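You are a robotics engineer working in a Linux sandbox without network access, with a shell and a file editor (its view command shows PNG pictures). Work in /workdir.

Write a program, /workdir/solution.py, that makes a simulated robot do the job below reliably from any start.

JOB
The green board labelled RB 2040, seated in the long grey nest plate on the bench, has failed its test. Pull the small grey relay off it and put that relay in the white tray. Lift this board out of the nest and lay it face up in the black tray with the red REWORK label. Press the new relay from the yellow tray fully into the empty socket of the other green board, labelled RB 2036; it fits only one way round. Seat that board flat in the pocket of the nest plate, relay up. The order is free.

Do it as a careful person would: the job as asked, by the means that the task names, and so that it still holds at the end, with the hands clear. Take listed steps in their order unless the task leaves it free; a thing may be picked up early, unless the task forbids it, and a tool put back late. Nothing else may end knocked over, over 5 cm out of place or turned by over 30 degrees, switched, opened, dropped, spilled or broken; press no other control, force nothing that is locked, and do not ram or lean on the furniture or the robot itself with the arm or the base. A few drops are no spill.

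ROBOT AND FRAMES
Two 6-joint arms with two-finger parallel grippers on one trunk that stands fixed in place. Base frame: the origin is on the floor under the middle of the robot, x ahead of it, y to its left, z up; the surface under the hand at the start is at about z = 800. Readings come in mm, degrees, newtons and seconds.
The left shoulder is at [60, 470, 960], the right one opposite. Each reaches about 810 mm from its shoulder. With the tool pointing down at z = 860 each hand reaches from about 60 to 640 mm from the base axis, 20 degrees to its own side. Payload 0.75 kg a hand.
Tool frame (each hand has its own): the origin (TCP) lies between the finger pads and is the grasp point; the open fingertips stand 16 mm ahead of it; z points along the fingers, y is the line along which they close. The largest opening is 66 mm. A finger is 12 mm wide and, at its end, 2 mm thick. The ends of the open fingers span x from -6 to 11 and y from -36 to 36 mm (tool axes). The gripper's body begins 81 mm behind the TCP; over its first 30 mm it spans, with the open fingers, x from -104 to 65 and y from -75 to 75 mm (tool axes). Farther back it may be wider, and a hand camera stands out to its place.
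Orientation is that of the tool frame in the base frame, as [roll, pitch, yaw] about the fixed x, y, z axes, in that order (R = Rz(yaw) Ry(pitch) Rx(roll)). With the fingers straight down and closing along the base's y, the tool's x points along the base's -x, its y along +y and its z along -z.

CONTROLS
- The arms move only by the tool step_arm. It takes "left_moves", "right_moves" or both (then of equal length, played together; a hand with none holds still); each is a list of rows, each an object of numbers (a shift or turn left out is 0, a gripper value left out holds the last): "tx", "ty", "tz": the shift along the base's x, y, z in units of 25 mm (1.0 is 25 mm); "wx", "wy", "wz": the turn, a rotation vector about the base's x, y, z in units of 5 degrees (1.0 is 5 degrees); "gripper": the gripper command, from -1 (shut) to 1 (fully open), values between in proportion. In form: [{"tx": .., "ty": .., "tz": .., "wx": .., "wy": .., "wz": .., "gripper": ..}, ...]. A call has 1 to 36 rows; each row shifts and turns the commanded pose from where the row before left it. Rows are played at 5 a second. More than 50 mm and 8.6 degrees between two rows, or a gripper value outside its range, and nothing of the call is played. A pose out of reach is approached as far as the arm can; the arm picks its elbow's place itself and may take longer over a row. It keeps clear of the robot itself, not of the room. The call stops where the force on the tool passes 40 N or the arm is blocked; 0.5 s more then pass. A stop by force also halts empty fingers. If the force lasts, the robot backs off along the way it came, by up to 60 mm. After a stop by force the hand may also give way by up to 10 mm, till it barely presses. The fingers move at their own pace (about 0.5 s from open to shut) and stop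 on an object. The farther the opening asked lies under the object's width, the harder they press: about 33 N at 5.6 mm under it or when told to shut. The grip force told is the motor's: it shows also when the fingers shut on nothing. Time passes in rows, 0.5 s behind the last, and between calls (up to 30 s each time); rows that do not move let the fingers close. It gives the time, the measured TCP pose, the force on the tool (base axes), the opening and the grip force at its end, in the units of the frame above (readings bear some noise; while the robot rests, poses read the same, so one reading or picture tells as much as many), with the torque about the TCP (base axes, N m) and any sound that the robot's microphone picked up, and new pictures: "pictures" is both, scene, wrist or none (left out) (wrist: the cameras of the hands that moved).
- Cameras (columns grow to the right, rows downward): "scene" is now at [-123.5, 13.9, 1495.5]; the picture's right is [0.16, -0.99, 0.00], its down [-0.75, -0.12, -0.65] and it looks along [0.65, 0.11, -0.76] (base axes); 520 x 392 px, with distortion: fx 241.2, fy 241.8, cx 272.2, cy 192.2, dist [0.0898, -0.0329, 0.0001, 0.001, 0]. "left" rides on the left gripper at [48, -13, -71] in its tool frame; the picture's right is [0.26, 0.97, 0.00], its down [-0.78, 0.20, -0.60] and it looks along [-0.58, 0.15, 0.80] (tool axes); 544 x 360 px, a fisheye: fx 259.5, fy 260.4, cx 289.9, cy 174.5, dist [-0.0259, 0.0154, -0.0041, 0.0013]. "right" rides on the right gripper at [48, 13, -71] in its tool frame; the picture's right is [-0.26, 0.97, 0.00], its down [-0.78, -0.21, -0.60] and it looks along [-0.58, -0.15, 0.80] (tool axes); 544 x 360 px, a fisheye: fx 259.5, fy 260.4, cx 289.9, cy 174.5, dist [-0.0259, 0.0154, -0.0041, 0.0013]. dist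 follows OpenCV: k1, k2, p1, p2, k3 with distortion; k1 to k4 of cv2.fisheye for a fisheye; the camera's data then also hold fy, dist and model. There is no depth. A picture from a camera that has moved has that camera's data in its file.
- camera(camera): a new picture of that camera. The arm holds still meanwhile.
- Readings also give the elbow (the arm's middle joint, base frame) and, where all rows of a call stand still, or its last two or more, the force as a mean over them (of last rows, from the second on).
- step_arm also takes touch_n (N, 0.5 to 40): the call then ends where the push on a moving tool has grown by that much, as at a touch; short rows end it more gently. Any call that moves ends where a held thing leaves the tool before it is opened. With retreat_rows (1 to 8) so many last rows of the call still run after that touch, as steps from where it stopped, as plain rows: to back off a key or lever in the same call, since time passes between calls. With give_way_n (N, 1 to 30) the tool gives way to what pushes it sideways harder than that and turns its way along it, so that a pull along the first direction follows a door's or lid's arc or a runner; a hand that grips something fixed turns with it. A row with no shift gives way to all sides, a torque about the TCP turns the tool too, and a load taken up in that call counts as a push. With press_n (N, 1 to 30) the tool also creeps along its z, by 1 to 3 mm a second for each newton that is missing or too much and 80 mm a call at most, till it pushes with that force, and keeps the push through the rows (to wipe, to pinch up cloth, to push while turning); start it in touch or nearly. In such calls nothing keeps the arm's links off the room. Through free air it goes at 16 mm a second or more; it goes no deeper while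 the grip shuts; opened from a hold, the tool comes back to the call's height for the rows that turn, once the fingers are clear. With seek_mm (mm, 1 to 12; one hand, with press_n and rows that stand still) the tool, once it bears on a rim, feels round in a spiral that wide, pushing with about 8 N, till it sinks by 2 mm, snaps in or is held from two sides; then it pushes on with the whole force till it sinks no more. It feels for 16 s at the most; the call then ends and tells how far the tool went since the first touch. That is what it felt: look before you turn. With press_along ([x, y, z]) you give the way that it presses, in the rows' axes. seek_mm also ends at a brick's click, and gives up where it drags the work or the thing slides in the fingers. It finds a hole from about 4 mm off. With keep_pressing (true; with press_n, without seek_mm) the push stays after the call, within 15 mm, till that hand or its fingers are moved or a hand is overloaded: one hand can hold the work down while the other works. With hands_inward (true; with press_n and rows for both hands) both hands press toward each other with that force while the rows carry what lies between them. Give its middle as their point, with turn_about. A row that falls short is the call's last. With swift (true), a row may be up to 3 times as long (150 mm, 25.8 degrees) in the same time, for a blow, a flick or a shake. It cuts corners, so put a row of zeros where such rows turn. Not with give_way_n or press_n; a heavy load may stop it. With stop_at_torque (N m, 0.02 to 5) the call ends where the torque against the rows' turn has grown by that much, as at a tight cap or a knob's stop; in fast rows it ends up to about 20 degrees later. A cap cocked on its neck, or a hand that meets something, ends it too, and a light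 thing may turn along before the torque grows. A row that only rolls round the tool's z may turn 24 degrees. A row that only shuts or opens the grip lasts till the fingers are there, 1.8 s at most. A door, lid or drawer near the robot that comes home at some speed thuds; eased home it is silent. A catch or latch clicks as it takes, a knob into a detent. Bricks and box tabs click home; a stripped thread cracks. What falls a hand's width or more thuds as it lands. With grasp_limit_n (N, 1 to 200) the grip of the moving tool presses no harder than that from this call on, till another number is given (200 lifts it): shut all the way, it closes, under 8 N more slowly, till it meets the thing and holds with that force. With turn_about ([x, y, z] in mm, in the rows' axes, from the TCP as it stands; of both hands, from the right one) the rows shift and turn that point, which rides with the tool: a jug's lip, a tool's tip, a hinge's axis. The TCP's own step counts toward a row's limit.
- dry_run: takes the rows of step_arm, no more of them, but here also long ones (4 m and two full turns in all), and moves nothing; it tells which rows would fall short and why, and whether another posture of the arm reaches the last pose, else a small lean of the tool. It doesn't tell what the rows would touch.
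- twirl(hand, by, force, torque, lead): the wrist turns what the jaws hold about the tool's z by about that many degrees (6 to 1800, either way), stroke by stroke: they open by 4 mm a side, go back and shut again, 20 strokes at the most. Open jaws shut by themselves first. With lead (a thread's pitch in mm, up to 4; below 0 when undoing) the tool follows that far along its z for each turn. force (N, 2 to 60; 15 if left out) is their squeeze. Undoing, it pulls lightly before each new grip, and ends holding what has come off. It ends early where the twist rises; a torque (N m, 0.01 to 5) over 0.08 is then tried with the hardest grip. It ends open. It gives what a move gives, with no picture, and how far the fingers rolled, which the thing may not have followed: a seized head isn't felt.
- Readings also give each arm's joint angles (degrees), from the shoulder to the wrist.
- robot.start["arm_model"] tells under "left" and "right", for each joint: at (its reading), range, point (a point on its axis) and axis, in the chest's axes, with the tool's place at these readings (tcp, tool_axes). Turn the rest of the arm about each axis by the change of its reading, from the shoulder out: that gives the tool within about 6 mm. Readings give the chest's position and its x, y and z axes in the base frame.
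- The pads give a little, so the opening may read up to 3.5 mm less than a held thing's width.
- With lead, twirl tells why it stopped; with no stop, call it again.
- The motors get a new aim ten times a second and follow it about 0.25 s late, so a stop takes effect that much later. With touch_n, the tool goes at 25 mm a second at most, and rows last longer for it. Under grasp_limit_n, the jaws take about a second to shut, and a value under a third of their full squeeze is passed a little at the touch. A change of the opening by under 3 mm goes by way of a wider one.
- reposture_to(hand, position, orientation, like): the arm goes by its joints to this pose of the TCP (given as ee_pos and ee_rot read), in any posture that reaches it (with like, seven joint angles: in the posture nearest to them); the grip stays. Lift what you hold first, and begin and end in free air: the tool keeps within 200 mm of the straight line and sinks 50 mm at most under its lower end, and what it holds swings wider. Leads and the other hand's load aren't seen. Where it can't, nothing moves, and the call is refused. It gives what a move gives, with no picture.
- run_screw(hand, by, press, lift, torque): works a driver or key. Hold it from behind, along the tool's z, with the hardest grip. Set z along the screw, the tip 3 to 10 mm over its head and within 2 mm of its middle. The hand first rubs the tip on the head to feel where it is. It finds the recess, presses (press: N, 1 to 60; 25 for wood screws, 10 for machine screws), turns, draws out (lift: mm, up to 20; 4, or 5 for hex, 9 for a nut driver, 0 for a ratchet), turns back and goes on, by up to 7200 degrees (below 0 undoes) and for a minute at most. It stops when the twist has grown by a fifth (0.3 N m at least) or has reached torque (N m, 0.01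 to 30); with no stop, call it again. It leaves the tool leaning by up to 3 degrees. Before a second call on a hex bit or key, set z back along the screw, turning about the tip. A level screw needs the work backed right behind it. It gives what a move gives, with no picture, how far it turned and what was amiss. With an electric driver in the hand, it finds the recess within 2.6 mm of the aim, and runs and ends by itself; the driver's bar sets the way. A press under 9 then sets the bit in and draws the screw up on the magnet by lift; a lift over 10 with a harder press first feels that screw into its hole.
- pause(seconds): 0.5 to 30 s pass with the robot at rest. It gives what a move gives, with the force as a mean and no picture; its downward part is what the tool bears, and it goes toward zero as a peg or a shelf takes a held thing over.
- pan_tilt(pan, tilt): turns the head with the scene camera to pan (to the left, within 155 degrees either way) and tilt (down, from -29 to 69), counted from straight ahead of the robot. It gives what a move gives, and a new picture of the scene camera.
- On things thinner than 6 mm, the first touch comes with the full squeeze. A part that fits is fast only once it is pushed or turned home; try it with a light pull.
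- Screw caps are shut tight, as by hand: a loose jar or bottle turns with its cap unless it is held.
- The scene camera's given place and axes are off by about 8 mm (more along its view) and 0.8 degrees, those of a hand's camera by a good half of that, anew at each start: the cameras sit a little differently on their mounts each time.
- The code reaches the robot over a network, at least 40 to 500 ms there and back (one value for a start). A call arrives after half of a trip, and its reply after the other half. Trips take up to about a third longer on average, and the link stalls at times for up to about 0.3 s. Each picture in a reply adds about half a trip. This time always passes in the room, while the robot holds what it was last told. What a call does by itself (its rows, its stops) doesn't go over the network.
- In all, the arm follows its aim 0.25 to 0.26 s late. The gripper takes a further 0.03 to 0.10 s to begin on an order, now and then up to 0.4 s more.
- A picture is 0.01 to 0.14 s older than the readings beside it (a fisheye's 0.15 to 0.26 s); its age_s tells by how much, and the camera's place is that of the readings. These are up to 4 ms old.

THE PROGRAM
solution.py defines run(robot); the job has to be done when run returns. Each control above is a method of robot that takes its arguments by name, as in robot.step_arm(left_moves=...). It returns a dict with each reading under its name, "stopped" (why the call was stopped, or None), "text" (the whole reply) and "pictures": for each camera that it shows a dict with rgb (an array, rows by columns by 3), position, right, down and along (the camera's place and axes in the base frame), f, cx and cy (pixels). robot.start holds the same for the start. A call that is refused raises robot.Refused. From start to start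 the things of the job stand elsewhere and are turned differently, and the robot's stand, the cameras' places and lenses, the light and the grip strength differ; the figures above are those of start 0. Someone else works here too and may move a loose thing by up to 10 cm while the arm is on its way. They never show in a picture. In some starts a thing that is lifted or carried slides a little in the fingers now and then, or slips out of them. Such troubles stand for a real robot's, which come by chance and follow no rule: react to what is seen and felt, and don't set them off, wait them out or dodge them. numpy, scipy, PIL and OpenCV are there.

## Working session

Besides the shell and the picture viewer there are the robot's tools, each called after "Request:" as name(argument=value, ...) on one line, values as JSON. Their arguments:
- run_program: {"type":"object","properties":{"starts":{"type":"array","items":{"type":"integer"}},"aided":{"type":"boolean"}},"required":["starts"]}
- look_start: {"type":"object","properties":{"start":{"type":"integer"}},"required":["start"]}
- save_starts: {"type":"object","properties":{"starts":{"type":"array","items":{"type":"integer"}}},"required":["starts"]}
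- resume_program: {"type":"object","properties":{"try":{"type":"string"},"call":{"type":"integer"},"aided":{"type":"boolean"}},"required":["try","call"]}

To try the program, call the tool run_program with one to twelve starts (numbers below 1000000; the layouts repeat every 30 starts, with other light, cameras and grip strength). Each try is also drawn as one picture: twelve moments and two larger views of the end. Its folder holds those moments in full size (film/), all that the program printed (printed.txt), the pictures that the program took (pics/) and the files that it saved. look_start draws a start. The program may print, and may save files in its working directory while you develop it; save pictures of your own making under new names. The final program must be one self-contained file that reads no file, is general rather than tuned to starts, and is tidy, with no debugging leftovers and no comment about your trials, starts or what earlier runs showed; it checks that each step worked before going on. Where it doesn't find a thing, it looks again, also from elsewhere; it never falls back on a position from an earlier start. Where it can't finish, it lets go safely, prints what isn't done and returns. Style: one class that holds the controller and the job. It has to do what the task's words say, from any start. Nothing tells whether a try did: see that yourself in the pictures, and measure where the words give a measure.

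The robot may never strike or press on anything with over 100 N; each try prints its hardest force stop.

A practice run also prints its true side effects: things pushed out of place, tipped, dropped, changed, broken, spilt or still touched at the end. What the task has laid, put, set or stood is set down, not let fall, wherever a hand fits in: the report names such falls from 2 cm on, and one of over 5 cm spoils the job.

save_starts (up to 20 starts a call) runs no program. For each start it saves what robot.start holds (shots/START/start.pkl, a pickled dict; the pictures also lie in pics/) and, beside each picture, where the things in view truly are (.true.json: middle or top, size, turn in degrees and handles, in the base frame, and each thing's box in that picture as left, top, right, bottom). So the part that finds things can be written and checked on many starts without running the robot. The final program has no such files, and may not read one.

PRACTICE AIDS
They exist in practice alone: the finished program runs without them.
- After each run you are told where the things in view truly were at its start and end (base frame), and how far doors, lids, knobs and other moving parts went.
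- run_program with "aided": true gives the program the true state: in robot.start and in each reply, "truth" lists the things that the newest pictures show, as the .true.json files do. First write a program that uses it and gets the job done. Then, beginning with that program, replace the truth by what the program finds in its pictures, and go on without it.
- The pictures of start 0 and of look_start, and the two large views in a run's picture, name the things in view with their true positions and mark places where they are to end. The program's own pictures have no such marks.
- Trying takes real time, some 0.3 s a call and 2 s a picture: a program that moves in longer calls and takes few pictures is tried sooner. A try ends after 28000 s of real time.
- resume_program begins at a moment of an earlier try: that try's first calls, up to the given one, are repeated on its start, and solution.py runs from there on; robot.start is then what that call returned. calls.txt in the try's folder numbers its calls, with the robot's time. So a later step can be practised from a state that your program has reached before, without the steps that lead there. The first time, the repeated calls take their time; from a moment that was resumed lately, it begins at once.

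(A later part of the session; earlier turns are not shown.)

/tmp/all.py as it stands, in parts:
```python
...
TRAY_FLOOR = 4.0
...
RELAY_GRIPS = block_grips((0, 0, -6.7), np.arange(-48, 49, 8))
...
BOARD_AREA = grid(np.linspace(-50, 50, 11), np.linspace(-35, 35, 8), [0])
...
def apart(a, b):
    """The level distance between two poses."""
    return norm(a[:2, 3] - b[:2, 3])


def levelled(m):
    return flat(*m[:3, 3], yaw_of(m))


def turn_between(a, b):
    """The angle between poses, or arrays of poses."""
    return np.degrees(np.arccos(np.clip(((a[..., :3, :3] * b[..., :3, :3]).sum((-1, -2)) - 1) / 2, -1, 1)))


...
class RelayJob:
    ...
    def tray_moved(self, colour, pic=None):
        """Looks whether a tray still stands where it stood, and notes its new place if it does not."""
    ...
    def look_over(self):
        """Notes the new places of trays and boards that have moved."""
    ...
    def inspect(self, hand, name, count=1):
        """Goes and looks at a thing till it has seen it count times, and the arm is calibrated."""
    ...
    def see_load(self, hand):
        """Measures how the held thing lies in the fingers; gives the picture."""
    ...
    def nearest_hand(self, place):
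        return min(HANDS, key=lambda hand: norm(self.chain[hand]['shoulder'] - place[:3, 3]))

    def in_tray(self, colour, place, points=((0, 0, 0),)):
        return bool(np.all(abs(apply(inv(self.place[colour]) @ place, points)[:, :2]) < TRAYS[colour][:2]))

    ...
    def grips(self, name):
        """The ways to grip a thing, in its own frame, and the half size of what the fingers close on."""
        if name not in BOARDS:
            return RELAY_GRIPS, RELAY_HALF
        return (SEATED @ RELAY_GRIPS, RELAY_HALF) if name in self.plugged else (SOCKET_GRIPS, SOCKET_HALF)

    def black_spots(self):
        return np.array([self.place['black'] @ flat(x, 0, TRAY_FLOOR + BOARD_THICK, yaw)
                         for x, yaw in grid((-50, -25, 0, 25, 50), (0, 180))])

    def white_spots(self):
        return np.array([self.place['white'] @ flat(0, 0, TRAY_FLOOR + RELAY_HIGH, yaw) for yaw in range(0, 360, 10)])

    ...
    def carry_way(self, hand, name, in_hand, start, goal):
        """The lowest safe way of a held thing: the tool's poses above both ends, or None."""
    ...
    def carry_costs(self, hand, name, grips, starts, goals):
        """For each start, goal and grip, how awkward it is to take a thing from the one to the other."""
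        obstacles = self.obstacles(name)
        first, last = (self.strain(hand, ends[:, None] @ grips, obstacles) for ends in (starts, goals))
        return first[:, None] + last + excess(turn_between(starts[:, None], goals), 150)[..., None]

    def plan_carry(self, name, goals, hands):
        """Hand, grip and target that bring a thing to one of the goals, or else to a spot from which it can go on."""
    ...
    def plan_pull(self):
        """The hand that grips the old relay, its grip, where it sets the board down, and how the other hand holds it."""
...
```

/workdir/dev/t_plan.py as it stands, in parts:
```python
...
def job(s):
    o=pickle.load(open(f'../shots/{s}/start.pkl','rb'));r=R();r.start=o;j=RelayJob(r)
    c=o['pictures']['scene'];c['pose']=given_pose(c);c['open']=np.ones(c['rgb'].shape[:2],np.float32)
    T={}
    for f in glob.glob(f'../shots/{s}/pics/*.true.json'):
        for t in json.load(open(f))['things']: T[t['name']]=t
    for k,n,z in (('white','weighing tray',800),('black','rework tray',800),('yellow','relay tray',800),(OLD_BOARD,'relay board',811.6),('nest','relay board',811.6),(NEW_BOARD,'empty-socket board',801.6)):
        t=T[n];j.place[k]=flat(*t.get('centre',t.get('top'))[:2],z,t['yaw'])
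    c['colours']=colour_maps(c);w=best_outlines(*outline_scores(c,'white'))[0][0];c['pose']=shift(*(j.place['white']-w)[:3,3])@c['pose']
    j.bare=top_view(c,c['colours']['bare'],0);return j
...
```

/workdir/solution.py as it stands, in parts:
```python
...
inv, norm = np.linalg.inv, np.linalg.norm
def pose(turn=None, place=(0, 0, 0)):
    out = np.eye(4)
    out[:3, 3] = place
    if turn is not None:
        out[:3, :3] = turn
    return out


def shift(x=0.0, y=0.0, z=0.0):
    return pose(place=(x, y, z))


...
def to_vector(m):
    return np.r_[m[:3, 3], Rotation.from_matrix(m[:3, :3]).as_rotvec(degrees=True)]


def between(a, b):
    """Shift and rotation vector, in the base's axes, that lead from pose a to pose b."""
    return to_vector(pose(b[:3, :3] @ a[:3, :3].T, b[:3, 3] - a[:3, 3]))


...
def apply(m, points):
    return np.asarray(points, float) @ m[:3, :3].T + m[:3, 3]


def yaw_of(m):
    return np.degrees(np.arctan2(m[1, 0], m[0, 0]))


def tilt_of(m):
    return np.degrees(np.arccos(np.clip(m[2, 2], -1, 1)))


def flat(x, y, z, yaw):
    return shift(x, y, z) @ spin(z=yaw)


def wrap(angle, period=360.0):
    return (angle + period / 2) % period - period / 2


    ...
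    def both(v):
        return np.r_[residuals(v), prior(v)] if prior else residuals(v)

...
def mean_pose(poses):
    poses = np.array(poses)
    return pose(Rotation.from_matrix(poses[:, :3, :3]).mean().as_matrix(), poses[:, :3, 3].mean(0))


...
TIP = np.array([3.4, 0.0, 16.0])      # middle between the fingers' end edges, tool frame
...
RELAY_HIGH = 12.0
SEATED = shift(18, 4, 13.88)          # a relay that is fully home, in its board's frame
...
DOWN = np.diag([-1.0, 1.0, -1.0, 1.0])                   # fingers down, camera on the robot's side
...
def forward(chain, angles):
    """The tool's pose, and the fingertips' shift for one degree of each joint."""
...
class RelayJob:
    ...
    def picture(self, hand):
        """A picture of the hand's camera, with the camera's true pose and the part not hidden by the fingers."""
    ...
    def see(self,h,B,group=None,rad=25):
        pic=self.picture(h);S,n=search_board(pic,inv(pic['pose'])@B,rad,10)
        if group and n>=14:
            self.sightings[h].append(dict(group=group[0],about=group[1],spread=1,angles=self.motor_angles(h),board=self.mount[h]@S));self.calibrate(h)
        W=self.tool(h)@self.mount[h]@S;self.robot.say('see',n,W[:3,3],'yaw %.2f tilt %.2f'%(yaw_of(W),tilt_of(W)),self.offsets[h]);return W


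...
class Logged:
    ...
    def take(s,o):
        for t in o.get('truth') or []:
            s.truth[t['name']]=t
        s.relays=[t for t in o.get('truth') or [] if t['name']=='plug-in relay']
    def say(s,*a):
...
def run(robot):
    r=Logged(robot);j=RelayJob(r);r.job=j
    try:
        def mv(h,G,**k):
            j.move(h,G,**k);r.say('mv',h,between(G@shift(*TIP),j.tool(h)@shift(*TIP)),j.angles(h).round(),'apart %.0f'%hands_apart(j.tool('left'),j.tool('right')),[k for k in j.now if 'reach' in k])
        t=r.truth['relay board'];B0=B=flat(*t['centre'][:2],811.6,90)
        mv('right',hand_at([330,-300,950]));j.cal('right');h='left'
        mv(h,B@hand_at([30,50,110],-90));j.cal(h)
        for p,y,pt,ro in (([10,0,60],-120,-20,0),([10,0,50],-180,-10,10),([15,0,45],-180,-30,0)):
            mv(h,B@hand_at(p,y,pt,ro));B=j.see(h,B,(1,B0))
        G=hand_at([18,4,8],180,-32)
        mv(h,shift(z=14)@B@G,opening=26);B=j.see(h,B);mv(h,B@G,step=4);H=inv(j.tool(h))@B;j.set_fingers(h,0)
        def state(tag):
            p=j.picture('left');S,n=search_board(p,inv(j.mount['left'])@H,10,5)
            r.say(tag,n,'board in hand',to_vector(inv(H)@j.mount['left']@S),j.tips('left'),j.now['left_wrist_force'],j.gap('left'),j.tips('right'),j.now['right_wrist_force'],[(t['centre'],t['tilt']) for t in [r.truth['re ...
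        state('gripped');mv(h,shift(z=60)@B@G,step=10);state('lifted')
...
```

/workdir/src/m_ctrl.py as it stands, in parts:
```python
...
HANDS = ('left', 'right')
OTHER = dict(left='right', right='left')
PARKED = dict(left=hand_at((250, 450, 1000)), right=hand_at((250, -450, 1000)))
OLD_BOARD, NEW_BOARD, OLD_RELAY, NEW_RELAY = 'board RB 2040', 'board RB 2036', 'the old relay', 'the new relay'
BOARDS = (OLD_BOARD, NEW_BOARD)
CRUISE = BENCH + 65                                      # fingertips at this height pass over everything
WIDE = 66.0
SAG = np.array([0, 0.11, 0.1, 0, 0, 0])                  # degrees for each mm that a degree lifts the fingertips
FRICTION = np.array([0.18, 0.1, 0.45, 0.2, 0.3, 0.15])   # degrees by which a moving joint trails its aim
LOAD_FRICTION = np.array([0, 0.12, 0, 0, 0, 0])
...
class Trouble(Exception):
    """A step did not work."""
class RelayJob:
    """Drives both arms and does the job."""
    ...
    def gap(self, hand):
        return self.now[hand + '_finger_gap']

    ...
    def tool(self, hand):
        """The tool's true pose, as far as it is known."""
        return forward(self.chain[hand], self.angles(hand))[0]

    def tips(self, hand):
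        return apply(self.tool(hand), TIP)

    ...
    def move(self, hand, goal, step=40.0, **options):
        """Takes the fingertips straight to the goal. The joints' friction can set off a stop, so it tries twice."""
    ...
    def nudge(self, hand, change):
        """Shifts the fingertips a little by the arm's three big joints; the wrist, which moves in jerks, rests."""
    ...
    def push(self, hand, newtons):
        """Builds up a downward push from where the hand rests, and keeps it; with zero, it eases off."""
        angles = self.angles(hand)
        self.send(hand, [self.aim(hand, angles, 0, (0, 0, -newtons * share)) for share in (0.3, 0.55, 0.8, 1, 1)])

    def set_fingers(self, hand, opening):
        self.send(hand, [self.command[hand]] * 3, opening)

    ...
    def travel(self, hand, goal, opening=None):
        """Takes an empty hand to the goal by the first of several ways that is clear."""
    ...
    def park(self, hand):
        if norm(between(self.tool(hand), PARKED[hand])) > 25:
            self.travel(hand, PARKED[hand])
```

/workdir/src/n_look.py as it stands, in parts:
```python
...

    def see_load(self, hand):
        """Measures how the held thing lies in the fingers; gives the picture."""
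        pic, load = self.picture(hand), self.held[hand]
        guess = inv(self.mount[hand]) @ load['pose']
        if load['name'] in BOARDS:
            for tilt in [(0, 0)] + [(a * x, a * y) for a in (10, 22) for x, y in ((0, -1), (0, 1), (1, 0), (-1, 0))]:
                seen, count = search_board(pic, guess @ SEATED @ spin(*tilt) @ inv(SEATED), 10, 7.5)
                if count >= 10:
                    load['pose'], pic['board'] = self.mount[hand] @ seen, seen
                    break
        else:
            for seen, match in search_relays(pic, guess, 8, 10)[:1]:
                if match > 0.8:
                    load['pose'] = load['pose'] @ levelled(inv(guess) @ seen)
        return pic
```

```bash
cd /workdir && cat > src/p_job.py <<'E'
    # ------------------------------------------------------------ handling things

    def pick(self, hand, name, grip):
        """Comes down on a thing, looking as it goes, and grips it."""
        width = 2 * abs(grip[:2, 1]) @ self.grips(name)[1]
        planned = self.place[name]
        for height in (45, 13):
            goal = shift(z=height) @ self.place[name] @ grip
            if height > 30:
                self.travel(hand, goal, width + 16)
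            else:
                self.move(hand, goal, 10)
            if not self.see(hand, name) or apart(planned, self.place[name]) > 20 or turn_between(planned, self.place[name]) > 15:
                raise Trouble(f'{name} is no longer where it was')
        self.untouched = {key: first for key, first in self.untouched.items() if key[1] != name}
        for rise in (0, 1.5, 3):
            goal = shift(z=rise) @ self.place[name] @ grip
            self.move(hand, goal, 4, free=rise == 0)
            if norm(apply(goal, TIP) - self.tips(hand)) > 1.2:
                self.nudge(hand, apply(goal, TIP) - self.tips(hand))
            in_hand = inv(self.tool(hand)) @ self.place[name]
            self.set_fingers(hand, 0)
            if abs(self.gap(hand) - width) < 2.2:
                self.held[hand] = dict(name=name, pose=in_hand, width=width, origin=self.place[name])
                return
            self.set_fingers(hand, width + 16)
        raise Trouble(f'the {hand} hand did not get hold of {name}')

    def load_pose(self, hand):
        return self.tool(hand) @ self.held[hand]['pose']

    def bring(self, hand, goal, step, **options):
        """Moves the held thing to this pose."""
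        self.move(hand, goal @ inv(self.held[hand]['pose']), step, **options)

    def carry(self, hand, goal):
        """Lifts the held thing and takes it to just above the goal."""
        load = self.held[hand]
        ends = self.carry_way(hand, load['name'], load['pose'], self.load_pose(hand), goal)
        if not ends:
            raise Trouble(f'there is no clear way for {load["name"]}')
        self.move(hand, ends[0], 8)
        self.move(hand, ends[1], 25)

    def carry_to_tray(self, hand, colour, spot):
        """Takes the held thing to above its spot in a tray, following the tray if it moves; gives the spot."""
        for _ in range(3):
            self.carry(hand, spot)
            tray = self.place[colour]
            if not self.tray_moved(colour):
                return spot
            turn = wrap(yaw_of(self.place[colour]) - yaw_of(tray), 180)
            spot = flat(*self.place[colour][:3, 3], yaw_of(tray) + turn) @ inv(tray) @ spot
        raise Trouble(f'the {colour} tray does not stand still')

    def lower(self, hand, goal):
        """Sets the held thing down and keeps hold of it. The arm is soft, so aiming a little too low is gentle."""
        self.see_load(hand)
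        self.bring(hand, shift(z=10) @ goal, 8)
        self.bring(hand, shift(z=-4) @ goal, 3, free=False)
        self.push(hand, 0)
        load = self.held[hand]
        if (self.load_pose(hand) - goal)[2, 3] > 7:
            raise Trouble(f'something is in the way of {load["name"]}')
        load['origin'] = self.place[load['name']] = levelled(self.load_pose(hand))

    def let_go(self, hand):
        load = self.held.pop(hand)
        self.place[load['name']] = levelled(self.tool(hand) @ load['pose'])
        self.push(hand, 0)
        self.set_fingers(hand, load['width'] + 16)
        self.move(hand, shift(z=20) @ self.tool(hand), 5, free=False)
        self.move(hand, shift(z=30) @ self.tool(hand), 15)

    def check_place(self, hand, name):
        """Looks where a thing has come to lie; gives the picture."""
        pic = self.picture(hand)
        return pic if self.see(hand, name, pic) else self.inspect(hand, name)[-1]

    def fetch_board(self, name, goals, hands):
        """Grips a board so that it can go to one of the goals, by way of other spots if need be; gives hand and goal."""
        looked = None
        for _ in range(8):
            hand, grip, target, final = self.plan_carry(name, goals, hands)
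            if hand != looked:
                self.inspect(hand, name)
                looked = hand
                continue
            self.park(OTHER[hand])
            self.pick(hand, name, grip)
            if final:
                return hand, target
            self.carry(hand, target)
            self.lower(hand, target)
            self.let_go(hand)
            self.park(hand)
            looked = None
        raise Trouble(f'{name} does not get nearer to its place')

    # ------------------------------------------------------------ the old board and its relay

    def pull_relay(self):
        """One hand takes the board by its relay to where the other can hold it down, and pulls; gives that hand."""
        puller, grip, spot, hold = self.plan_pull()
        holder = OTHER[puller]
        self.park(holder)
        if (puller, OLD_BOARD) not in self.untouched:
            self.inspect(puller, OLD_BOARD)
        self.pick(puller, OLD_BOARD, grip)
        if apart(spot, self.place[OLD_BOARD]) > 10:
            if self.in_tray('black', spot):
                spot = self.carry_to_tray(puller, 'black', spot)
            else:
                self.carry(puller, spot)
            self.lower(puller, spot)
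        self.see_load(puller)
        self.inspect(holder, OLD_BOARD)
        ready = shift(z=25) @ hold @ shift(z=-20)
        self.travel(holder, self.place[OLD_BOARD] @ ready, 30)
        self.see(holder, OLD_BOARD)
        self.move(holder, shift(z=6) @ self.place[OLD_BOARD] @ hold, 6, opening=0)
        self.move(holder, shift(z=-2) @ self.place[OLD_BOARD] @ hold, 2, free=False)
        self.push(holder, 10)
        start = self.tool(puller)
        for rise in (22, 35):
            self.move(puller, shift(z=rise) @ start, 2.5, free=False)
            if (self.tool(puller) - start)[2, 3] > 14:
                break
        else:
            raise Trouble('the old relay does not come out')
        load = self.held[puller]
        if not self.see(puller, OLD_BOARD) or (self.load_pose(puller) @ SEATED - self.place[OLD_BOARD] @ SEATED)[2, 3] > 8:
            self.plugged.remove(OLD_BOARD)
            load.update(name=OLD_RELAY, pose=load['pose'] @ SEATED, origin=None)
        self.push(holder, 0)
        self.move(holder, self.tool(holder) @ inv(hold) @ ready, 6, free=False)
        self.park(holder)
        if OLD_BOARD in self.plugged:
            raise Trouble('the old board came up with its relay')
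        return puller

    def remove_old_relay(self):
        if OLD_BOARD in self.plugged:
            hand = self.pull_relay()
        else:
            hand = self.holder_of(OLD_RELAY) or self.fetch_relay(OLD_RELAY, self.white_spots())
        spots = self.white_spots()
        cost = self.carry_costs(hand, OLD_RELAY, inv(self.held[hand]['pose'])[None], self.load_pose(hand)[None], spots)
        self.lower(hand, self.carry_to_tray(hand, 'white', spots[cost.argmin()]))
        self.let_go(hand)
        self.check_place(hand, OLD_RELAY)
        self.park(hand)
        self.tray_moved('white')
        if not self.in_tray('white', self.place[OLD_RELAY]):
            raise Trouble('the old relay lies beside the white tray')

    def holder_of(self, name):
        return next((hand for hand, load in self.held.items() if load['name'] == name), None)

    def fetch_relay(self, name, goals):
        """Grips a loose relay so that it can go to one of the goals; gives the hand."""
        self.inspect(self.nearest_hand(self.place[name]), name)
        start, options = self.place[name], []
        for hand in HANDS:
            cost = self.carry_costs(hand, name, RELAY_GRIPS, start[None], goals)[0] + 2 * abs(RELAY_GRIPS[:, 0, 1])
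            options += [(cost[i, g], hand, RELAY_GRIPS[g], goals[i]) for i, g in np.argwhere(np.isfinite(cost))]
        for _, hand, grip, goal in sorted(options, key=lambda option: option[0]):
            if self.carry_way(hand, name, inv(grip), start, goal):
                self.park(OTHER[hand])
                self.pick(hand, name, grip)
                return hand
        raise Trouble(f'no hand can take {name} to its place')

    def rework_old_board(self):
        if not self.in_tray('black', self.place[OLD_BOARD], BOARD_AREA):
            hand, spot = self.fetch_board(OLD_BOARD, self.black_spots(), HANDS)
            self.lower(hand, self.carry_to_tray(hand, 'black', spot))
            self.let_go(hand)
            self.check_place(hand, OLD_BOARD)
            self.park(hand)
        if not self.in_tray('black', self.place[OLD_BOARD], BOARD_AREA) or tilt_of(self.place[OLD_BOARD]) > 4:
            raise Trouble('the old board does not lie flat in the black tray')

    # ------------------------------------------------------------ the new relay and its board

    def relay_offset(self, hand):
        """How far the held relay is from home in the new board's socket, from one picture of both."""
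        pic = self.see_load(hand)
        self.untouched.pop((hand, NEW_BOARD), None)
        if not self.see(hand, NEW_BOARD, pic):
            raise Trouble('the new board is no longer where it was')
        return to_vector(inv(self.mount[hand] @ pic['board'] @ SEATED) @ self.held[hand]['pose'])

    def fit_new_relay(self):
        self.inspect(self.nearest_hand(self.place[NEW_BOARD]), NEW_BOARD)
        self.place.setdefault(NEW_RELAY, self.place['yellow'] @ shift(z=TRAY_FLOOR + RELAY_HIGH))
        hand = self.holder_of(NEW_RELAY) or self.fetch_relay(NEW_RELAY, (self.place[NEW_BOARD] @ SEATED)[None])
        self.carry(hand, self.place[NEW_BOARD] @ SEATED)
        self.relay_offset(hand)
        self.bring(hand, shift(z=12) @ self.place[NEW_BOARD] @ SEATED, 6)
        self.relay_offset(hand)
        for trial in SEARCH:
            self.bring(hand, self.place[NEW_BOARD] @ shift(*trial, 6) @ SEATED, 3, free=False)
            for _ in range(4):
                miss = np.r_[trial, 5] - self.relay_offset(hand)[:3]
                if norm(miss[:2]) < 0.6:
                    break
                self.nudge(hand, self.place[NEW_BOARD][:3, :3] @ miss)
            self.move(hand, shift(z=miss[2] - 6.5) @ self.tool(hand), 1.5, free=False)
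            if self.relay_offset(hand)[2] < 1.6:
                break
        else:
            raise Trouble('the new relay does not go into the socket')
        self.push(hand, 10)
        self.push(hand, 0)
        self.move(hand, shift(z=8) @ self.tool(hand), 3, free=False)
        lifted = self.relay_offset(hand)
        self.move(hand, shift(z=-10) @ self.tool(hand), 3, free=False)
        if lifted[2] > 1.5:
            raise Trouble('the new relay does not hold in the socket')
        self.let_go(hand)
        del self.place[NEW_RELAY]
        self.plugged.add(NEW_BOARD)
        self.check_place(hand, NEW_BOARD)

    def nest_pose(self):
        """Where the old board lay at first, by the latest calibration."""
        hand = self.nest_hand
        boards = [forward(self.chain[hand], s['angles'] + self.offsets[hand])[0] @ s['board']
                  for s in self.sightings[hand] if s['group'] == self.nest_group]
        return levelled(mean_pose(boards))

    def seat_new_board(self):
        hand, _ = self.fetch_board(NEW_BOARD, self.nest_pose()[None], [self.nest_hand])
        nest = self.nest_pose()
        self.carry(hand, nest)
        self.see_load(hand)
        self.bring(hand, shift(z=16) @ nest, 6)
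        self.see_load(hand)
        for trial in 2 * SEARCH:
            above = nest @ shift(*trial, 9)
            self.bring(hand, above, 3, free=False)
            for _ in range(3):
                miss = (above - self.load_pose(hand))[:3, 3]
                if norm(miss[:2]) > 0.6:
                    self.nudge(hand, miss)
            self.bring(hand, shift(z=-13) @ above, 2, free=False)
            self.see_load(hand)
            if apply(inv(nest) @ self.load_pose(hand), BOARD_AREA)[:, 2].max() < 3:
                break
        self.let_go(hand)
        pic = self.check_place(hand, NEW_BOARD)
        if apply(inv(nest) @ pic['pose'] @ pic['board'], BOARD_AREA)[:, 2].max() > 3:
            raise Trouble('the new board does not lie flat in the nest')

    # ------------------------------------------------------------ the whole job

    def make_safe(self):
        """Sets down what the hands hold where it came from, and takes the hands away."""
        for hand in sorted(HANDS, key=lambda hand: hand in self.held):
            self.push(hand, 0)
            if hand in self.held:
                origin = self.held[hand]['origin']
                if origin is None:
                    continue
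                if apart(origin, self.load_pose(hand)) > 8:
                    self.carry(hand, origin)
                self.lower(hand, origin)
                self.let_go(hand)
            self.park(hand)

    def work(self):
        steps = ((self.survey, 'finding the things'),
                 (self.remove_old_relay, 'putting the old relay in the white tray'),
                 (self.rework_old_board, 'laying board RB 2040 in the black tray'),
                 (self.fit_new_relay, 'pressing the new relay into board RB 2036'),
                 (self.seat_new_board, 'seating board RB 2036 in the nest'))
        for step, what in steps:
            for _ in range(3):
                try:
                    step()
                    print('Done:', what)
                    break
                except Trouble as trouble:
                    print(f'Trouble with {what}: {trouble}')
                    self.make_safe()
                    self.look_over()
            else:
                print('Not done:', what)
                break
        self.make_safe()
E
python - <<'E'
p='/workdir/src/m_ctrl.py';s=open(p).read()
s=s.replace("WIDE = 66.0\n","WIDE = 66.0\nSEARCH = 0.6 * np.array([(0, 0), (0, 0), (1, 0), (-1, 0), (0, 1), (0, -1), (1, 1), (-1, -1), (1, -1), (-1, 1)])\n")
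open(p,'w').write(s)
E
cat > dev/logwrap.py <<'E'


import pickle, traceback, time as _time
np.set_printoptions(precision=1,suppress=True,linewidth=200)
SHORT={'relay board':'OB','empty-socket board':'NB','weighing tray':'white','rework tray':'black','relay tray':'yellow'}
def P(M):
    if isinstance(M,np.ndarray) and M.shape==(4,4):
        if M[2,2]<-0.3:
            d=M@shift(*TIP)@inv(DOWN);y,p,r=Rotation.from_matrix(d[:3,:3]).as_euler('ZYX',degrees=True);return 'H(%.1f,%.1f,%.1f y%.0f p%.0f r%.0f)'%(*d[:3,3],y,p,r)
        return '(%.1f,%.1f,%.1f y%.1f t%.1f)'%(*M[:3,3],yaw_of(M),tilt_of(M))
    if isinstance(M,np.ndarray): return str(M) if M.size<=6 else '..'
    if isinstance(M,(tuple,list)): return ' '.join(P(m) for m in M)
    if isinstance(M,dict) or M is None: return ''
    if isinstance(M,float): return '%.2f'%M
    return str(M).replace('board RB 2040','OB').replace('board RB 2036','NB')
class Logged:
    def __init__(s,robot):
        s.r=robot;s.start=robot.start;s.Refused=robot.Refused;s.log=[dict(robot.start,fn='start')];s.truth={};s.job=None;s.out=open('dbg.txt','w');s.take(robot.start)
    def take(s,o):
        rel=sorted((*t['centre'],t['yaw'],t['tilt']) for t in o.get('truth') or [] if t['name']=='plug-in relay')
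        for t in o.get('truth') or []:
            n=SHORT.get(t['name'])
            if n:
                v=(*t.get('centre',t.get('top'))[:2+(n in('OB','NB'))],t['yaw'],t.get('tilt',0))
                if n not in s.truth or abs(np.subtract(v,s.truth[n])).max()>1.5: s.say('   TRUE',n,' '.join('%g'%x for x in v));s.truth[n]=v
        known=s.truth.setdefault('relays',[])
        for v in rel:
            if not any(abs(np.subtract(v,k)).max()<1.5 for k in known): known.append(v);s.say('   TRUE relay',' '.join('%g'%x for x in v))
    def say(s,*a):
        print(len(s.log)-1,*a,file=s.out);s.out.flush()
    def __getattr__(s,name):
        f=getattr(s.r,name)
        def g(**kw):
            o=f(**kw)
            d=dict(o,fn=name,kw=kw,stack=[f.name for f in traceback.extract_stack()[-14:-1] if f.name!='traced'])
            if s.job is not None: d['state']=pickle.dumps({k:v for k,v in s.job.__dict__.items() if k not in('robot','now','bare') and not callable(v)})
            s.log.append(d);s.take(o)
            if o.get('stopped'): s.say('STOP',o['stopped'],d['stack'][-5:])
            for k in o:
                if 'hear' in k or 'reach' in k or 'note' in k: s.say('NOTE',k,o[k])
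            return o
        return g
    def save(s): pickle.dump(s.log,open('log.pkl','wb'));s.out.close()
def trace(j,r,name,after=lambda *a:''):
    f=getattr(j,name,None)
    if f is None: return
    def traced(*a,**k):
        try: o=f(*a,**k)
        except Trouble as e:
            if not hasattr(e,'told'): e.told=1;r.say('TROUBLE',name,e)
            raise
        r.say(name,P(a),'->',P(o),P(after(*a)));return o
    setattr(j,name,traced)
def run(robot):
    r=Logged(robot);j=RelayJob(r);r.job=j
    for n in 'survey plan_pull plan_carry tray_moved look_over relay_on relay_offset make_safe let_go remove_old_relay rework_old_board fit_new_relay seat_new_board find_mount nest_pose'.split(): trace(j,r,n)
    for n in('move','travel'): trace(j,r,n,lambda h,G,*a:(between(G@shift(*TIP),j.tool(h)@shift(*TIP)),'F',np.array(j.now[h+'_wrist_force']).round().astype(int)))
    trace(j,r,'see',lambda h,n,*a:j.place[n])
    trace(j,r,'see_load',lambda h:(j.load_pose(h),inv(j.held[h]['pose']),j.gap(h)))
    trace(j,r,'pick',lambda h,*a:j.gap(h));trace(j,r,'nudge',lambda h,*a:j.tool(h))
    try: j.work()
    except Exception: r.say(traceback.format_exc());raise
    finally: r.save()
E
cat > build.sh <<'E'
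#!/bin/sh
cd /workdir
if [ "$1" = final ]; then cat src/[a-z]_*.py > solution.py; else cat src/[a-y]_*.py dev/logwrap.py > solution.py; fi
python -c "import solution"
E
chmod +x build.sh; printf '\n\ndef run(robot):\n    RelayJob(robot).work()\n' > src/z_run.py; ./build.sh; wc solution.py; df -h . | tail -1
```

```text
 1511  9090 77416 solution.py
/dev/vda        252G  2.1G   80G   3% /
```

Request:
run_program(starts=[0,19], aided=true)

```text
start 0: the program ran to its end; ended at 293 s after 103 calls; force stops 0; side effects: none; picture: runs/012_start0/film.png
truly, at the start (base frame, mm): relay board middle [500.0, 112.0, 816.0], turned 90.0 degrees; plug-in relay middle [496.0, 130.0, 820.0], turned 90.0 degrees; weighing tray middle [301.0, 156.0, 817.0], turned -101.0 degrees; rework tray top [297.0, -110.0, 804.0], turned -88.0 degrees; empty-socket board middle [289.0, 305.0, 806.0], turned 90.0 degrees; grey nest pocket top [500.0, 112.0, 809.0], turned 90.0 degrees; lid valve lever middle [552.0, -445.0, 896.0], turned to -25.0 degrees (shut -25.0, open 25.0); plug-in relay middle [445.0, 367.0, 810.0], turned 90.0 degrees; relay tray middle [430.0, 392.0, 809.0], turned 90.0 degrees; tool drawer middle [408.0, -410.0, 617.0], slid to 0.0 (shut 0.0, open 380.0); nest plate middle [500.0, 82.0, 812.0], turned 90.0 degrees
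truly, at the end (base frame, mm): relay board middle [287.0, -72.0, 810.0], turned 96.0 degrees; plug-in relay middle [282.0, -55.0, 813.0], turned 96.0 degrees; weighing tray middle [301.0, 156.0, 817.0], turned -101.0 degrees; rework tray top [297.0, -110.0, 804.0], turned -88.0 degrees; empty-socket board middle [289.0, 305.0, 806.0], turned 90.0 degrees; grey nest pocket top [500.0, 112.0, 809.0], turned 90.0 degrees; relay tray middle [430.0, 392.0, 809.0], turned 90.0 degrees; plug-in relay middle [445.0, 367.0, 810.0], turned 90.0 degrees; lid valve lever middle [552.0, -445.0, 896.0], turned to -25.0 degrees (shut -25.0, open 25.0); start button middle [555.0, 547.0, 860.0], slid to -0.0 (shut 0.0, open 4.0); reset button middle [555.0, 605.0, 860.0], slid to -0.0 (shut 0.0, open 4.0); emergency stop button middle [620.0, 555.0, 878.0], slid to 0.0 (shut 0.0, open 8.0); rework tray middle [297.0, -110.0, 811.0], turned -88.0 degrees; mode dial middle [580.0, 680.0, 864.0], turned to 0.0 degrees (shut 0.0, open 120.0); tool drawer middle [408.0, -410.0, 617.0], slid to 0.0 (shut 0.0, open 380.0)
truly, parts that move: lid valve lever turns from -25 (shut) to 25 (open) degrees: -25 at the start, -25 to -25 on the way, -25 at the end; tool drawer slides from 0 (shut) to 380 (open) mm: 0 at the start, 0 to 0 on the way, 0 at the end; start button slides from 0 (shut) to 4 (open) mm: -0 at the start, -0 to -0 on the way, -0 at the end; reset button slides from 0 (shut) to 4 (open) mm: -0 at the start, -0 to -0 on the way, -0 at the end; emergency stop button slides from 0 (shut) to 8 (open) mm: 0 at the start, 0 to 0 on the way, 0 at the end; mode dial turns from 0 (shut) to 120 (open) degrees: 0 at the start, 0 to 0 on the way, 0 at the end; acrylic lid turns from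 0 (shut) to 80 (open) degrees: -0 at the start, -0 to -0 on the way, -0 at the end; outer clamp bar turns from 0 (shut) to 88 (open) degrees: 0 at the start, 0 to 0 on the way, 0 at the end
Done: finding the things
Trouble with putting the old relay in the white tray: the right hand has no clear way to [317. -77. 861.]
Trouble with putting the old relay in the white tray: the right hand has no clear way to [320. -76. 856.]
Trouble with putting the old relay in the white tray: the right hand has no clear way to [322. -79. 855.]
Not done: putting the old relay in the white tray

start 19: the program ran to its end; ended at 360 s after 120 calls; force stops 0; side effects: none; picture: runs/012_start19/film.png
truly, at the start (base frame, mm): relay board middle [500.0, -180.0, 816.0], turned 90.0 degrees; plug-in relay middle [496.0, -162.0, 820.0], turned 90.0 degrees; weighing tray middle [303.0, -167.0, 817.0], turned -6.0 degrees; rework tray top [287.0, -403.0, 804.0], turned -88.0 degrees; empty-socket board middle [295.0, 42.0, 806.0], turned 141.0 degrees; grey nest pocket top [500.0, -180.0, 809.0], turned 90.0 degrees; plug-in relay middle [445.0, 75.0, 810.0], turned 90.0 degrees; relay tray middle [430.0, 100.0, 809.0], turned 90.0 degrees; rework tray middle [287.0, -403.0, 811.0], turned -88.0 degrees; nest plate middle [500.0, -210.0, 812.0], turned 90.0 degrees; lid valve lever middle [552.0, -545.0, 896.0], turned to -25.0 degrees (shut -25.0, open 25.0)
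truly, at the end (base frame, mm): relay board middle [337.0, -51.0, 806.0], turned -168.0 degrees; plug-in relay middle [320.0, -58.0, 809.0], turned -168.0 degrees; weighing tray middle [304.0, -180.0, 817.0], turned -8.0 degrees; rework tray top [287.0, -403.0, 804.0], turned -88.0 degrees; empty-socket board middle [295.0, 42.0, 806.0], turned 141.0 degrees; grey nest pocket top [505.0, -180.0, 809.0], turned 89.0 degrees; rework tray middle [287.0, -403.0, 811.0], turned -88.0 degrees; start button middle [555.0, 447.0, 860.0], slid to -0.0 (shut 0.0, open 4.0); lid valve lever middle [552.0, -545.0, 896.0], turned to -25.0 degrees (shut -25.0, open 25.0); reset button middle [555.0, 505.0, 860.0], slid to -0.0 (shut 0.0, open 4.0); mode dial middle [580.0, 580.0, 864.0], turned to 0.0 degrees (shut 0.0, open 120.0); emergency stop button middle [620.0, 455.0, 878.0], slid to 0.0 (shut 0.0, open 8.0); tester power switch middle [580.0, 648.0, 864.0], turned to 60.0 degrees (shut 0.0, open 60.0); nest plate middle [504.0, -210.0, 812.0], turned 89.0 degrees; relay tray middle [430.0, 100.0, 809.0], turned 90.0 degrees; tool drawer middle [408.0, -510.0, 617.0], slid to 0.0 (shut 0.0, open 380.0)
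truly, parts that move: lid valve lever turns from -25 (shut) to 25 (open) degrees: -25 at the start, -25 to -25 on the way, -25 at the end; start button slides from 0 (shut) to 4 (open) mm: -0 at the start, -0 to -0 on the way, -0 at the end; reset button slides from 0 (shut) to 4 (open) mm: -0 at the start, -0 to -0 on the way, -0 at the end; mode dial turns from 0 (shut) to 120 (open) degrees: 0 at the start, 0 to 0 on the way, 0 at the end; emergency stop button slides from 0 (shut) to 8 (open) mm: 0 at the start, 0 to 0 on the way, 0 at the end; tester power switch turns from 0 (shut) to 60 (open) degrees: 60 at the start, 60 to 60 on the way, 60 at the end; tool drawer slides from 0 (shut) to 380 (open) mm: 0 at the start, 0 to 0 on the way, 0 at the end; acrylic lid turns from 0 (shut) to 80 (open) degrees: -0 at the start, -0 to -0 on the way, -0 at the end
Done: finding the things
Trouble with putting the old relay in the white tray: the left arm was stopped: stopped in row 36 (right hand): the arm was blocked (hand on the other arm); the commanded pose is now the measured one
Trouble with putting the old relay in the white tray: the left arm was stopped: out of reach
Trouble with putting the old relay in the white tray: the left arm was stopped: out of reach
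Not done: putting the old relay in the white tray
```

```bash
cd /workdir && head -48 runs/012_start0/dbg.txt | cut -c1-170; echo; head -75 runs/012_start19/dbg.txt | cut -c1-190
```

```text
0    TRUE OB 500 112 816 90 0
0    TRUE white 301 156 -101 0
0    TRUE black 297 -110 -88 0
0    TRUE NB 289 305 806 90 0
0    TRUE yellow 430 392 90 0
0    TRUE relay 445 367 810 90 0
0    TRUE relay 496 130 820 90 0
1 travel left H(250.0,450.0,1000.0 y0 p0 r0) ->  [-0.3  1.3 -1.  -0.2 -0.3  0.1] F [6 1 2]
2 travel right H(250.0,-450.0,1000.0 y0 p0 r0) ->  [ 0.9 -0.6  2.9  0.3  1.1  0.1] F [5 0 3]
4 travel left H(250.0,450.0,1000.0 y0 p0 r0) 66.00 ->  [ 1.  -1.6  0.8 -0.2 -0.6 -0. ] F [-6  1 -5]
5 find_mount left -> True 
6 travel left H(445.5,131.4,865.0 y-20 p0 r0) 66.00 ->  [-3.6 -0.5 -7.1  0.5  0.5 -0.1] F [-2  2  0]
7 see left OB  -> True (496.5,114.3,809.2 y92.4 t0.0)
8 travel left H(496.7,140.4,865.0 y-80 p-14 r-0) 66.00 ->  [-0.9 -2.5 -0.5 -0.1  0.6 -0.4] F [-9  5 -3]
9 see left OB  -> True (496.1,112.5,809.6 y90.7 t0.0)
10 travel left H(501.9,110.9,865.0 y180 p15 r0) 66.00 ->  [ 1.5  0.5  1.4  0.4 -0.2  0.2] F [-3  4 -4]
11 see left OB  -> True (495.0,113.5,810.3 y90.2 t0.0)
11 relay_on  -> [ 0.   0.3  0.3 -0.   0.  -0.4] 0.98 
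11 relay_on  -> [ 0.   0.1  0.1 -0.  -0.  -0.2] 0.99 
11 relay_on  -> [-0.  -0.  -0.   0.   0.  -0.2] 0.98 
11 survey  ->  
11 plan_pull  -> left H(18.0,4.0,9.8 y-90 p-32 r0) (280.4,-67.6,805.6 y96.0 t0.0) H(-12.0,-16.0,0.0 y-100 p25 r0) 
13 travel left H(491.0,131.5,865.1 y0 p-32 r0) 44.00 ->  [ 0.1 -0.   1.1 -0.4 -0.7  0.3] F [ 4 -3  0]
14 see left OB -> True (495.6,113.3,810.6 y90.2 t0.0)
15 move left H(491.5,131.3,833.4 y0 p-32 r0) 10 ->  [-2.4  1.6 -3.5 -0.1  0.2 -0.3] F [-7  8 -2]
16 see left OB -> True (495.5,113.4,811.2 y90.2 t0.0)
17 move left H(491.4,131.4,820.9 y0 p-32 r0) 4 ->  [ 0.5 -0.8  0.1 -0.1 -0.2 -0.2] F [-6 10 -1]
18 pick left OB H(18.0,4.0,9.8 y-90 p-32 r0) ->  26.70
19    TRUE OB 500 112 859 90 0
19    TRUE relay 496 130 862 90 0
19 move left H(492.2,130.4,862.8 y0 p-32 r-0) 8 ->  [-0.3  0.2  1.2 -0.2 -0.1 -0. ] F [ 0  0 -4]
20    TRUE OB 282 -69 857 96 1
20    TRUE relay 276 -52 861 96 1
20 move left H(275.1,-50.8,862.8 y6 p-32 r-0) 25 ->  [-2.4 -0.8 -1.2  0.3  0.6 -0.2] F [  4 -13   2]
21 tray_moved black -> False 
22 see_load left ->  (277.5,-68.3,850.0 y95.7 t0.7) H(17.9,3.2,10.2 y-90 p-32 r0) 26.70
23    TRUE OB 284 -67 820 96 0
23    TRUE relay 278 -50 824 96 0
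23 move left H(275.4,-50.1,825.8 y6 p-32 r0) 8 ->  [-0.9  0.8 -1.6  0.2  0.4 -0.2] F [-3 13 -2]
24    TRUE OB 285 -69 810 96 0
24    TRUE relay 279 -51 814 96 0
24 move left H(275.4,-50.1,811.8 y6 p-32 r0) 3 ->  [ 0.  -0.5  2.8 -0.3 -0.3 -0.1] F [-1  8  2]
26 see_load left ->  (280.8,-68.0,804.8 y96.1 t0.5) H(17.9,3.2,10.2 y-90 p-32 r0) 26.70
27 travel right H(250.0,-450.0,1000.0 y0 p0 r0) 66.00 ->  [-0.9  0.6 -0.2  0.1  0.   0.1] F [6 0 4]
28 find_mount right -> True 
29 travel right H(310.5,-119.9,894.7 y120 p-28 r0) 66.00 ->  [-1.7  0.2 -1.1 -1.4 -0.8  0.2] F [-4 -4 -2]
30 see right OB  -> True (285.0,-63.0,805.2 y94.6 t0.0)
31 travel right H(336.9,-88.4,894.7 y160 p-28 r0) 66.00 ->  [-0.7 -0.8 -0.6 -0.1 -0.6 -0. ] F [-7 -6 -3]

0    TRUE OB 500 -180 816 90 0
0    TRUE white 303 -167 -6 0
0    TRUE black 287 -403 -88 0
0    TRUE NB 295 42 806 141 0
0    TRUE yellow 430 100 90 0
0    TRUE relay 445 75 810 90 0
0    TRUE relay 496 -162 820 90 0
1 travel left H(250.0,450.0,1000.0 y0 p0 r0) ->  [-0.6  2.1  6.5 -0.7 -0.2 -0.1] F [ 0 -1 -4]
2 travel right H(250.0,-450.0,1000.0 y0 p0 r0) ->  [ 0.2 -0.1  0.2  0.5 -0.8 -0.2] F [-1  0 -3]
4 travel right H(250.0,-450.0,1000.0 y0 p0 r0) 66.00 ->  [-1.2 -0.1  0.6 -0.2  0.3  0.3] F [-4 -2 -4]
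5 find_mount right -> True 
6 travel right H(479.3,-170.0,865.0 y0 p0 r0) 66.00 ->  [-3.8  0.1 -8.  -0.5  0.7  0.1] F [2 1 0]
7 see right OB  -> True (506.2,-181.6,813.1 y90.8 t0.0)
8 travel right H(494.3,-195.9,865.0 y60 p0 r0) 66.00 ->  [-0.6  1.2 -0.2  0.3  0.2 -0. ] F [ 8  4 -1]
9 see right OB  -> True (505.3,-181.7,812.5 y90.9 t0.0)
10 travel right H(537.5,-180.2,865.0 y160 p15 r0) 66.00 ->  [ 0.3  0.7 -0.1 -0.3  0.3 -0.4] F [ 0 -1 -3]
11 see right OB  -> True (505.0,-181.8,812.1 y90.5 t0.0)
11 relay_on  -> [-0.1  0.1  0.3 -0.   0.  -0.3] 0.96 
11 relay_on  -> [ 0.  -0.1 -0.1 -0.   0.  -0.3] 0.98 
11 relay_on  -> [-0.1 -0.   0.  -0.  -0.  -0.2] 0.98 
11 survey  ->  
11 plan_pull  -> right H(18.0,4.0,8.5 y0 p-16 r0) (340.0,-60.0,801.6 y180.0 t0.0) H(41.0,-16.0,0.0 y-20 p42 r-0) 
12 travel right H(500.8,-163.9,865.6 y90 p-16 r-0) 28.00 ->  [-0.7 -1.2  0.   0.2 -0.1  0. ] F [ 0 -1 -3]
13 see right OB -> True (504.7,-181.2,811.9 y90.2 t0.0)
14 move right H(500.6,-163.2,833.4 y90 p-16 r0) 10 ->  [-0.1 -0.2 -2.1 -0.   0.2  0.4] F [14  8  0]
15 see right OB -> True (504.2,-180.7,811.8 y90.2 t0.0)
16 move right H(500.2,-162.8,820.4 y90 p-16 r0) 4 ->  [ 0.4  0.   0.9 -0.1 -0.2  0.1] F [-7 -4 -2]
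17 pick right OB H(18.0,4.0,8.5 y0 p-16 r0) ->  11.40
18    TRUE OB 500 -179 857 90 0
18    TRUE relay 496 -161 861 90 0
18 move right H(500.1,-162.0,862.6 y91 p-16 r-0) 8 ->  [-0.3  0.1 -0.3  0.1  0.1  0. ] F [-10  -6  -6]
19    TRUE OB 336 -58 859 180 1
19    TRUE relay 318 -62 862 180 1
19 move right H(322.0,-63.6,862.5 y-180 p-16 r-0) 25 ->  [-0.1  0.1  2.4 -0.5 -0.3  0. ] F [0 1 0]
20 see_load right ->  (340.8,-59.7,855.4 y179.8 t0.3) H(17.7,4.1,9.5 y0 p-16 r0) 11.40
21    TRUE OB 336 -60 813 180 1
21    TRUE relay 318 -63 817 180 1
21 move right H(322.3,-64.1,821.1 y-180 p-16 r0) 8 ->  [-0.9 -0.2 -1.3 -0.3  0.1 -0. ] F [2 4 0]
22    TRUE OB 336 -58 806 180 0
22    TRUE relay 318 -62 809 180 0
22 move right H(322.3,-64.1,807.1 y-180 p-16 r0) 3 ->  [-0.4  1.2  5.2  0.3  0.2  0. ] F [1 0 6]
24 see_load right ->  (340.5,-58.9,802.5 y-179.9 t0.6) H(17.7,4.1,9.5 y0 p-15 r0) 11.40
25 travel left H(250.0,450.0,1000.0 y0 p0 r0) 66.00 ->  [-0.2 -0.8  2.7 -0.3 -0.3  0.2] F [-2  2  1]
26 find_mount left -> True 
27 travel left H(255.1,-27.9,865.0 y-20 p-42 r0) 66.00 ->  [-12.4  -1.3  -5.6  -0.4   0.5  -1.6] F [ 1  0 -1]
28 see left OB  -> True (335.4,-55.9,799.8 y-179.8 t0.0)
30 travel left H(384.7,19.3,865.0 y-120 p-42 r0) 66.00 ->  [-5.1  1.6 -7.5  1.1  1.6 -0.3] F [-6  3 -3]
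31 see left OB  -> False (335.4,-55.9,799.8 y-179.8 t0.0)
32 travel left H(384.7,19.3,865.0 y-120 p-42 r0) 66.00 ->  [-0.3 -0.9  1.2  0.1 -0.  -0.1] F [ 7 -7 -2]
33 see left OB  -> False (335.4,-55.9,799.8 y-179.8 t0.0)
34    TRUE relay 318 -61 811 180 0
35 travel left H(270.7,-0.8,865.0 y-40 p-42 r-0) 66.00 ->  [-6.1 -0.7  1.9 -0.4  0.8 -1.7] F [ 0  2 -2]
36 see left OB  -> True (337.1,-53.3,802.0 y-179.3 t0.0)
37 travel left H(255.1,-27.9,865.0 y-20 p-42 r0) 66.00 ->  [ 0.   0.9  2.2 -0.3 -0.4  0.5] F [-1 12 -1]
38 see left OB  -> True (336.6,-53.7,802.3 y-179.3 t0.0)
40    TRUE OB 344 -64 806 -172 0
40    TRUE relay 326 -71 809 -172 0
40 STOP stopped in row 36 (right hand): the arm was blocked (hand on the other arm); the commanded pose is now the measured one ['remove_old_relay', 'pull_relay', 'travel', 'follow', 'send']
40 TROUBLE travel the left arm was stopped: stopped in row 36 (right hand): the arm was blocked (hand on the other arm); the commanded pose is now the measured one
43 travel left H(250.0,450.0,1000.0 y0 p0 r0) ->  [ 1.7 -2.1 11.7  1.7  1.5  1.8] F [-1  1 -5]
44    TRUE OB 345 -64 806 -164 1
44    TRUE white 303 -172 -7 0
44    TRUE relay 329 -73 810 -164 1
45    TRUE OB 349 -70 851 -156 1
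45    TRUE white 304 -180 -8 0
45    TRUE relay 334 -81 854 -156 1
45 move right H(332.2,-74.3,862.0 y-163 p-15 r-3) 8 ->  [ 5.5 -8.4 -5.   0.7 -0.6  8.5] F [ 2  2 -5]
46    TRUE OB 344 -59 858 -173 1
46    TRUE relay 327 -65 861 -173 1
46 move right H(321.9,-62.8,862.5 y-180 p-15 r0) 25 ->  [ 8.2 -3.2  1.4  1.6 -1.1  7.4] F [4 4 2]
47 see_load right ->  (348.0,-60.0,854.2 y-172.7 t0.3) H(17.7,4.1,9.4 y1 p-14 r-2) 11.50
48    TRUE OB 335 -59 815 -175 1
48    TRUE relay 318 -65 819 -175 1
48 move right H(322.0,-62.7,822.3 y-179 p-14 r-2) 8 ->  [-1.  -3.5 -1.   1.   0.4  5.6] F [-7 -7 -2]
49    TRUE OB 336 -57 806 -175 0
```

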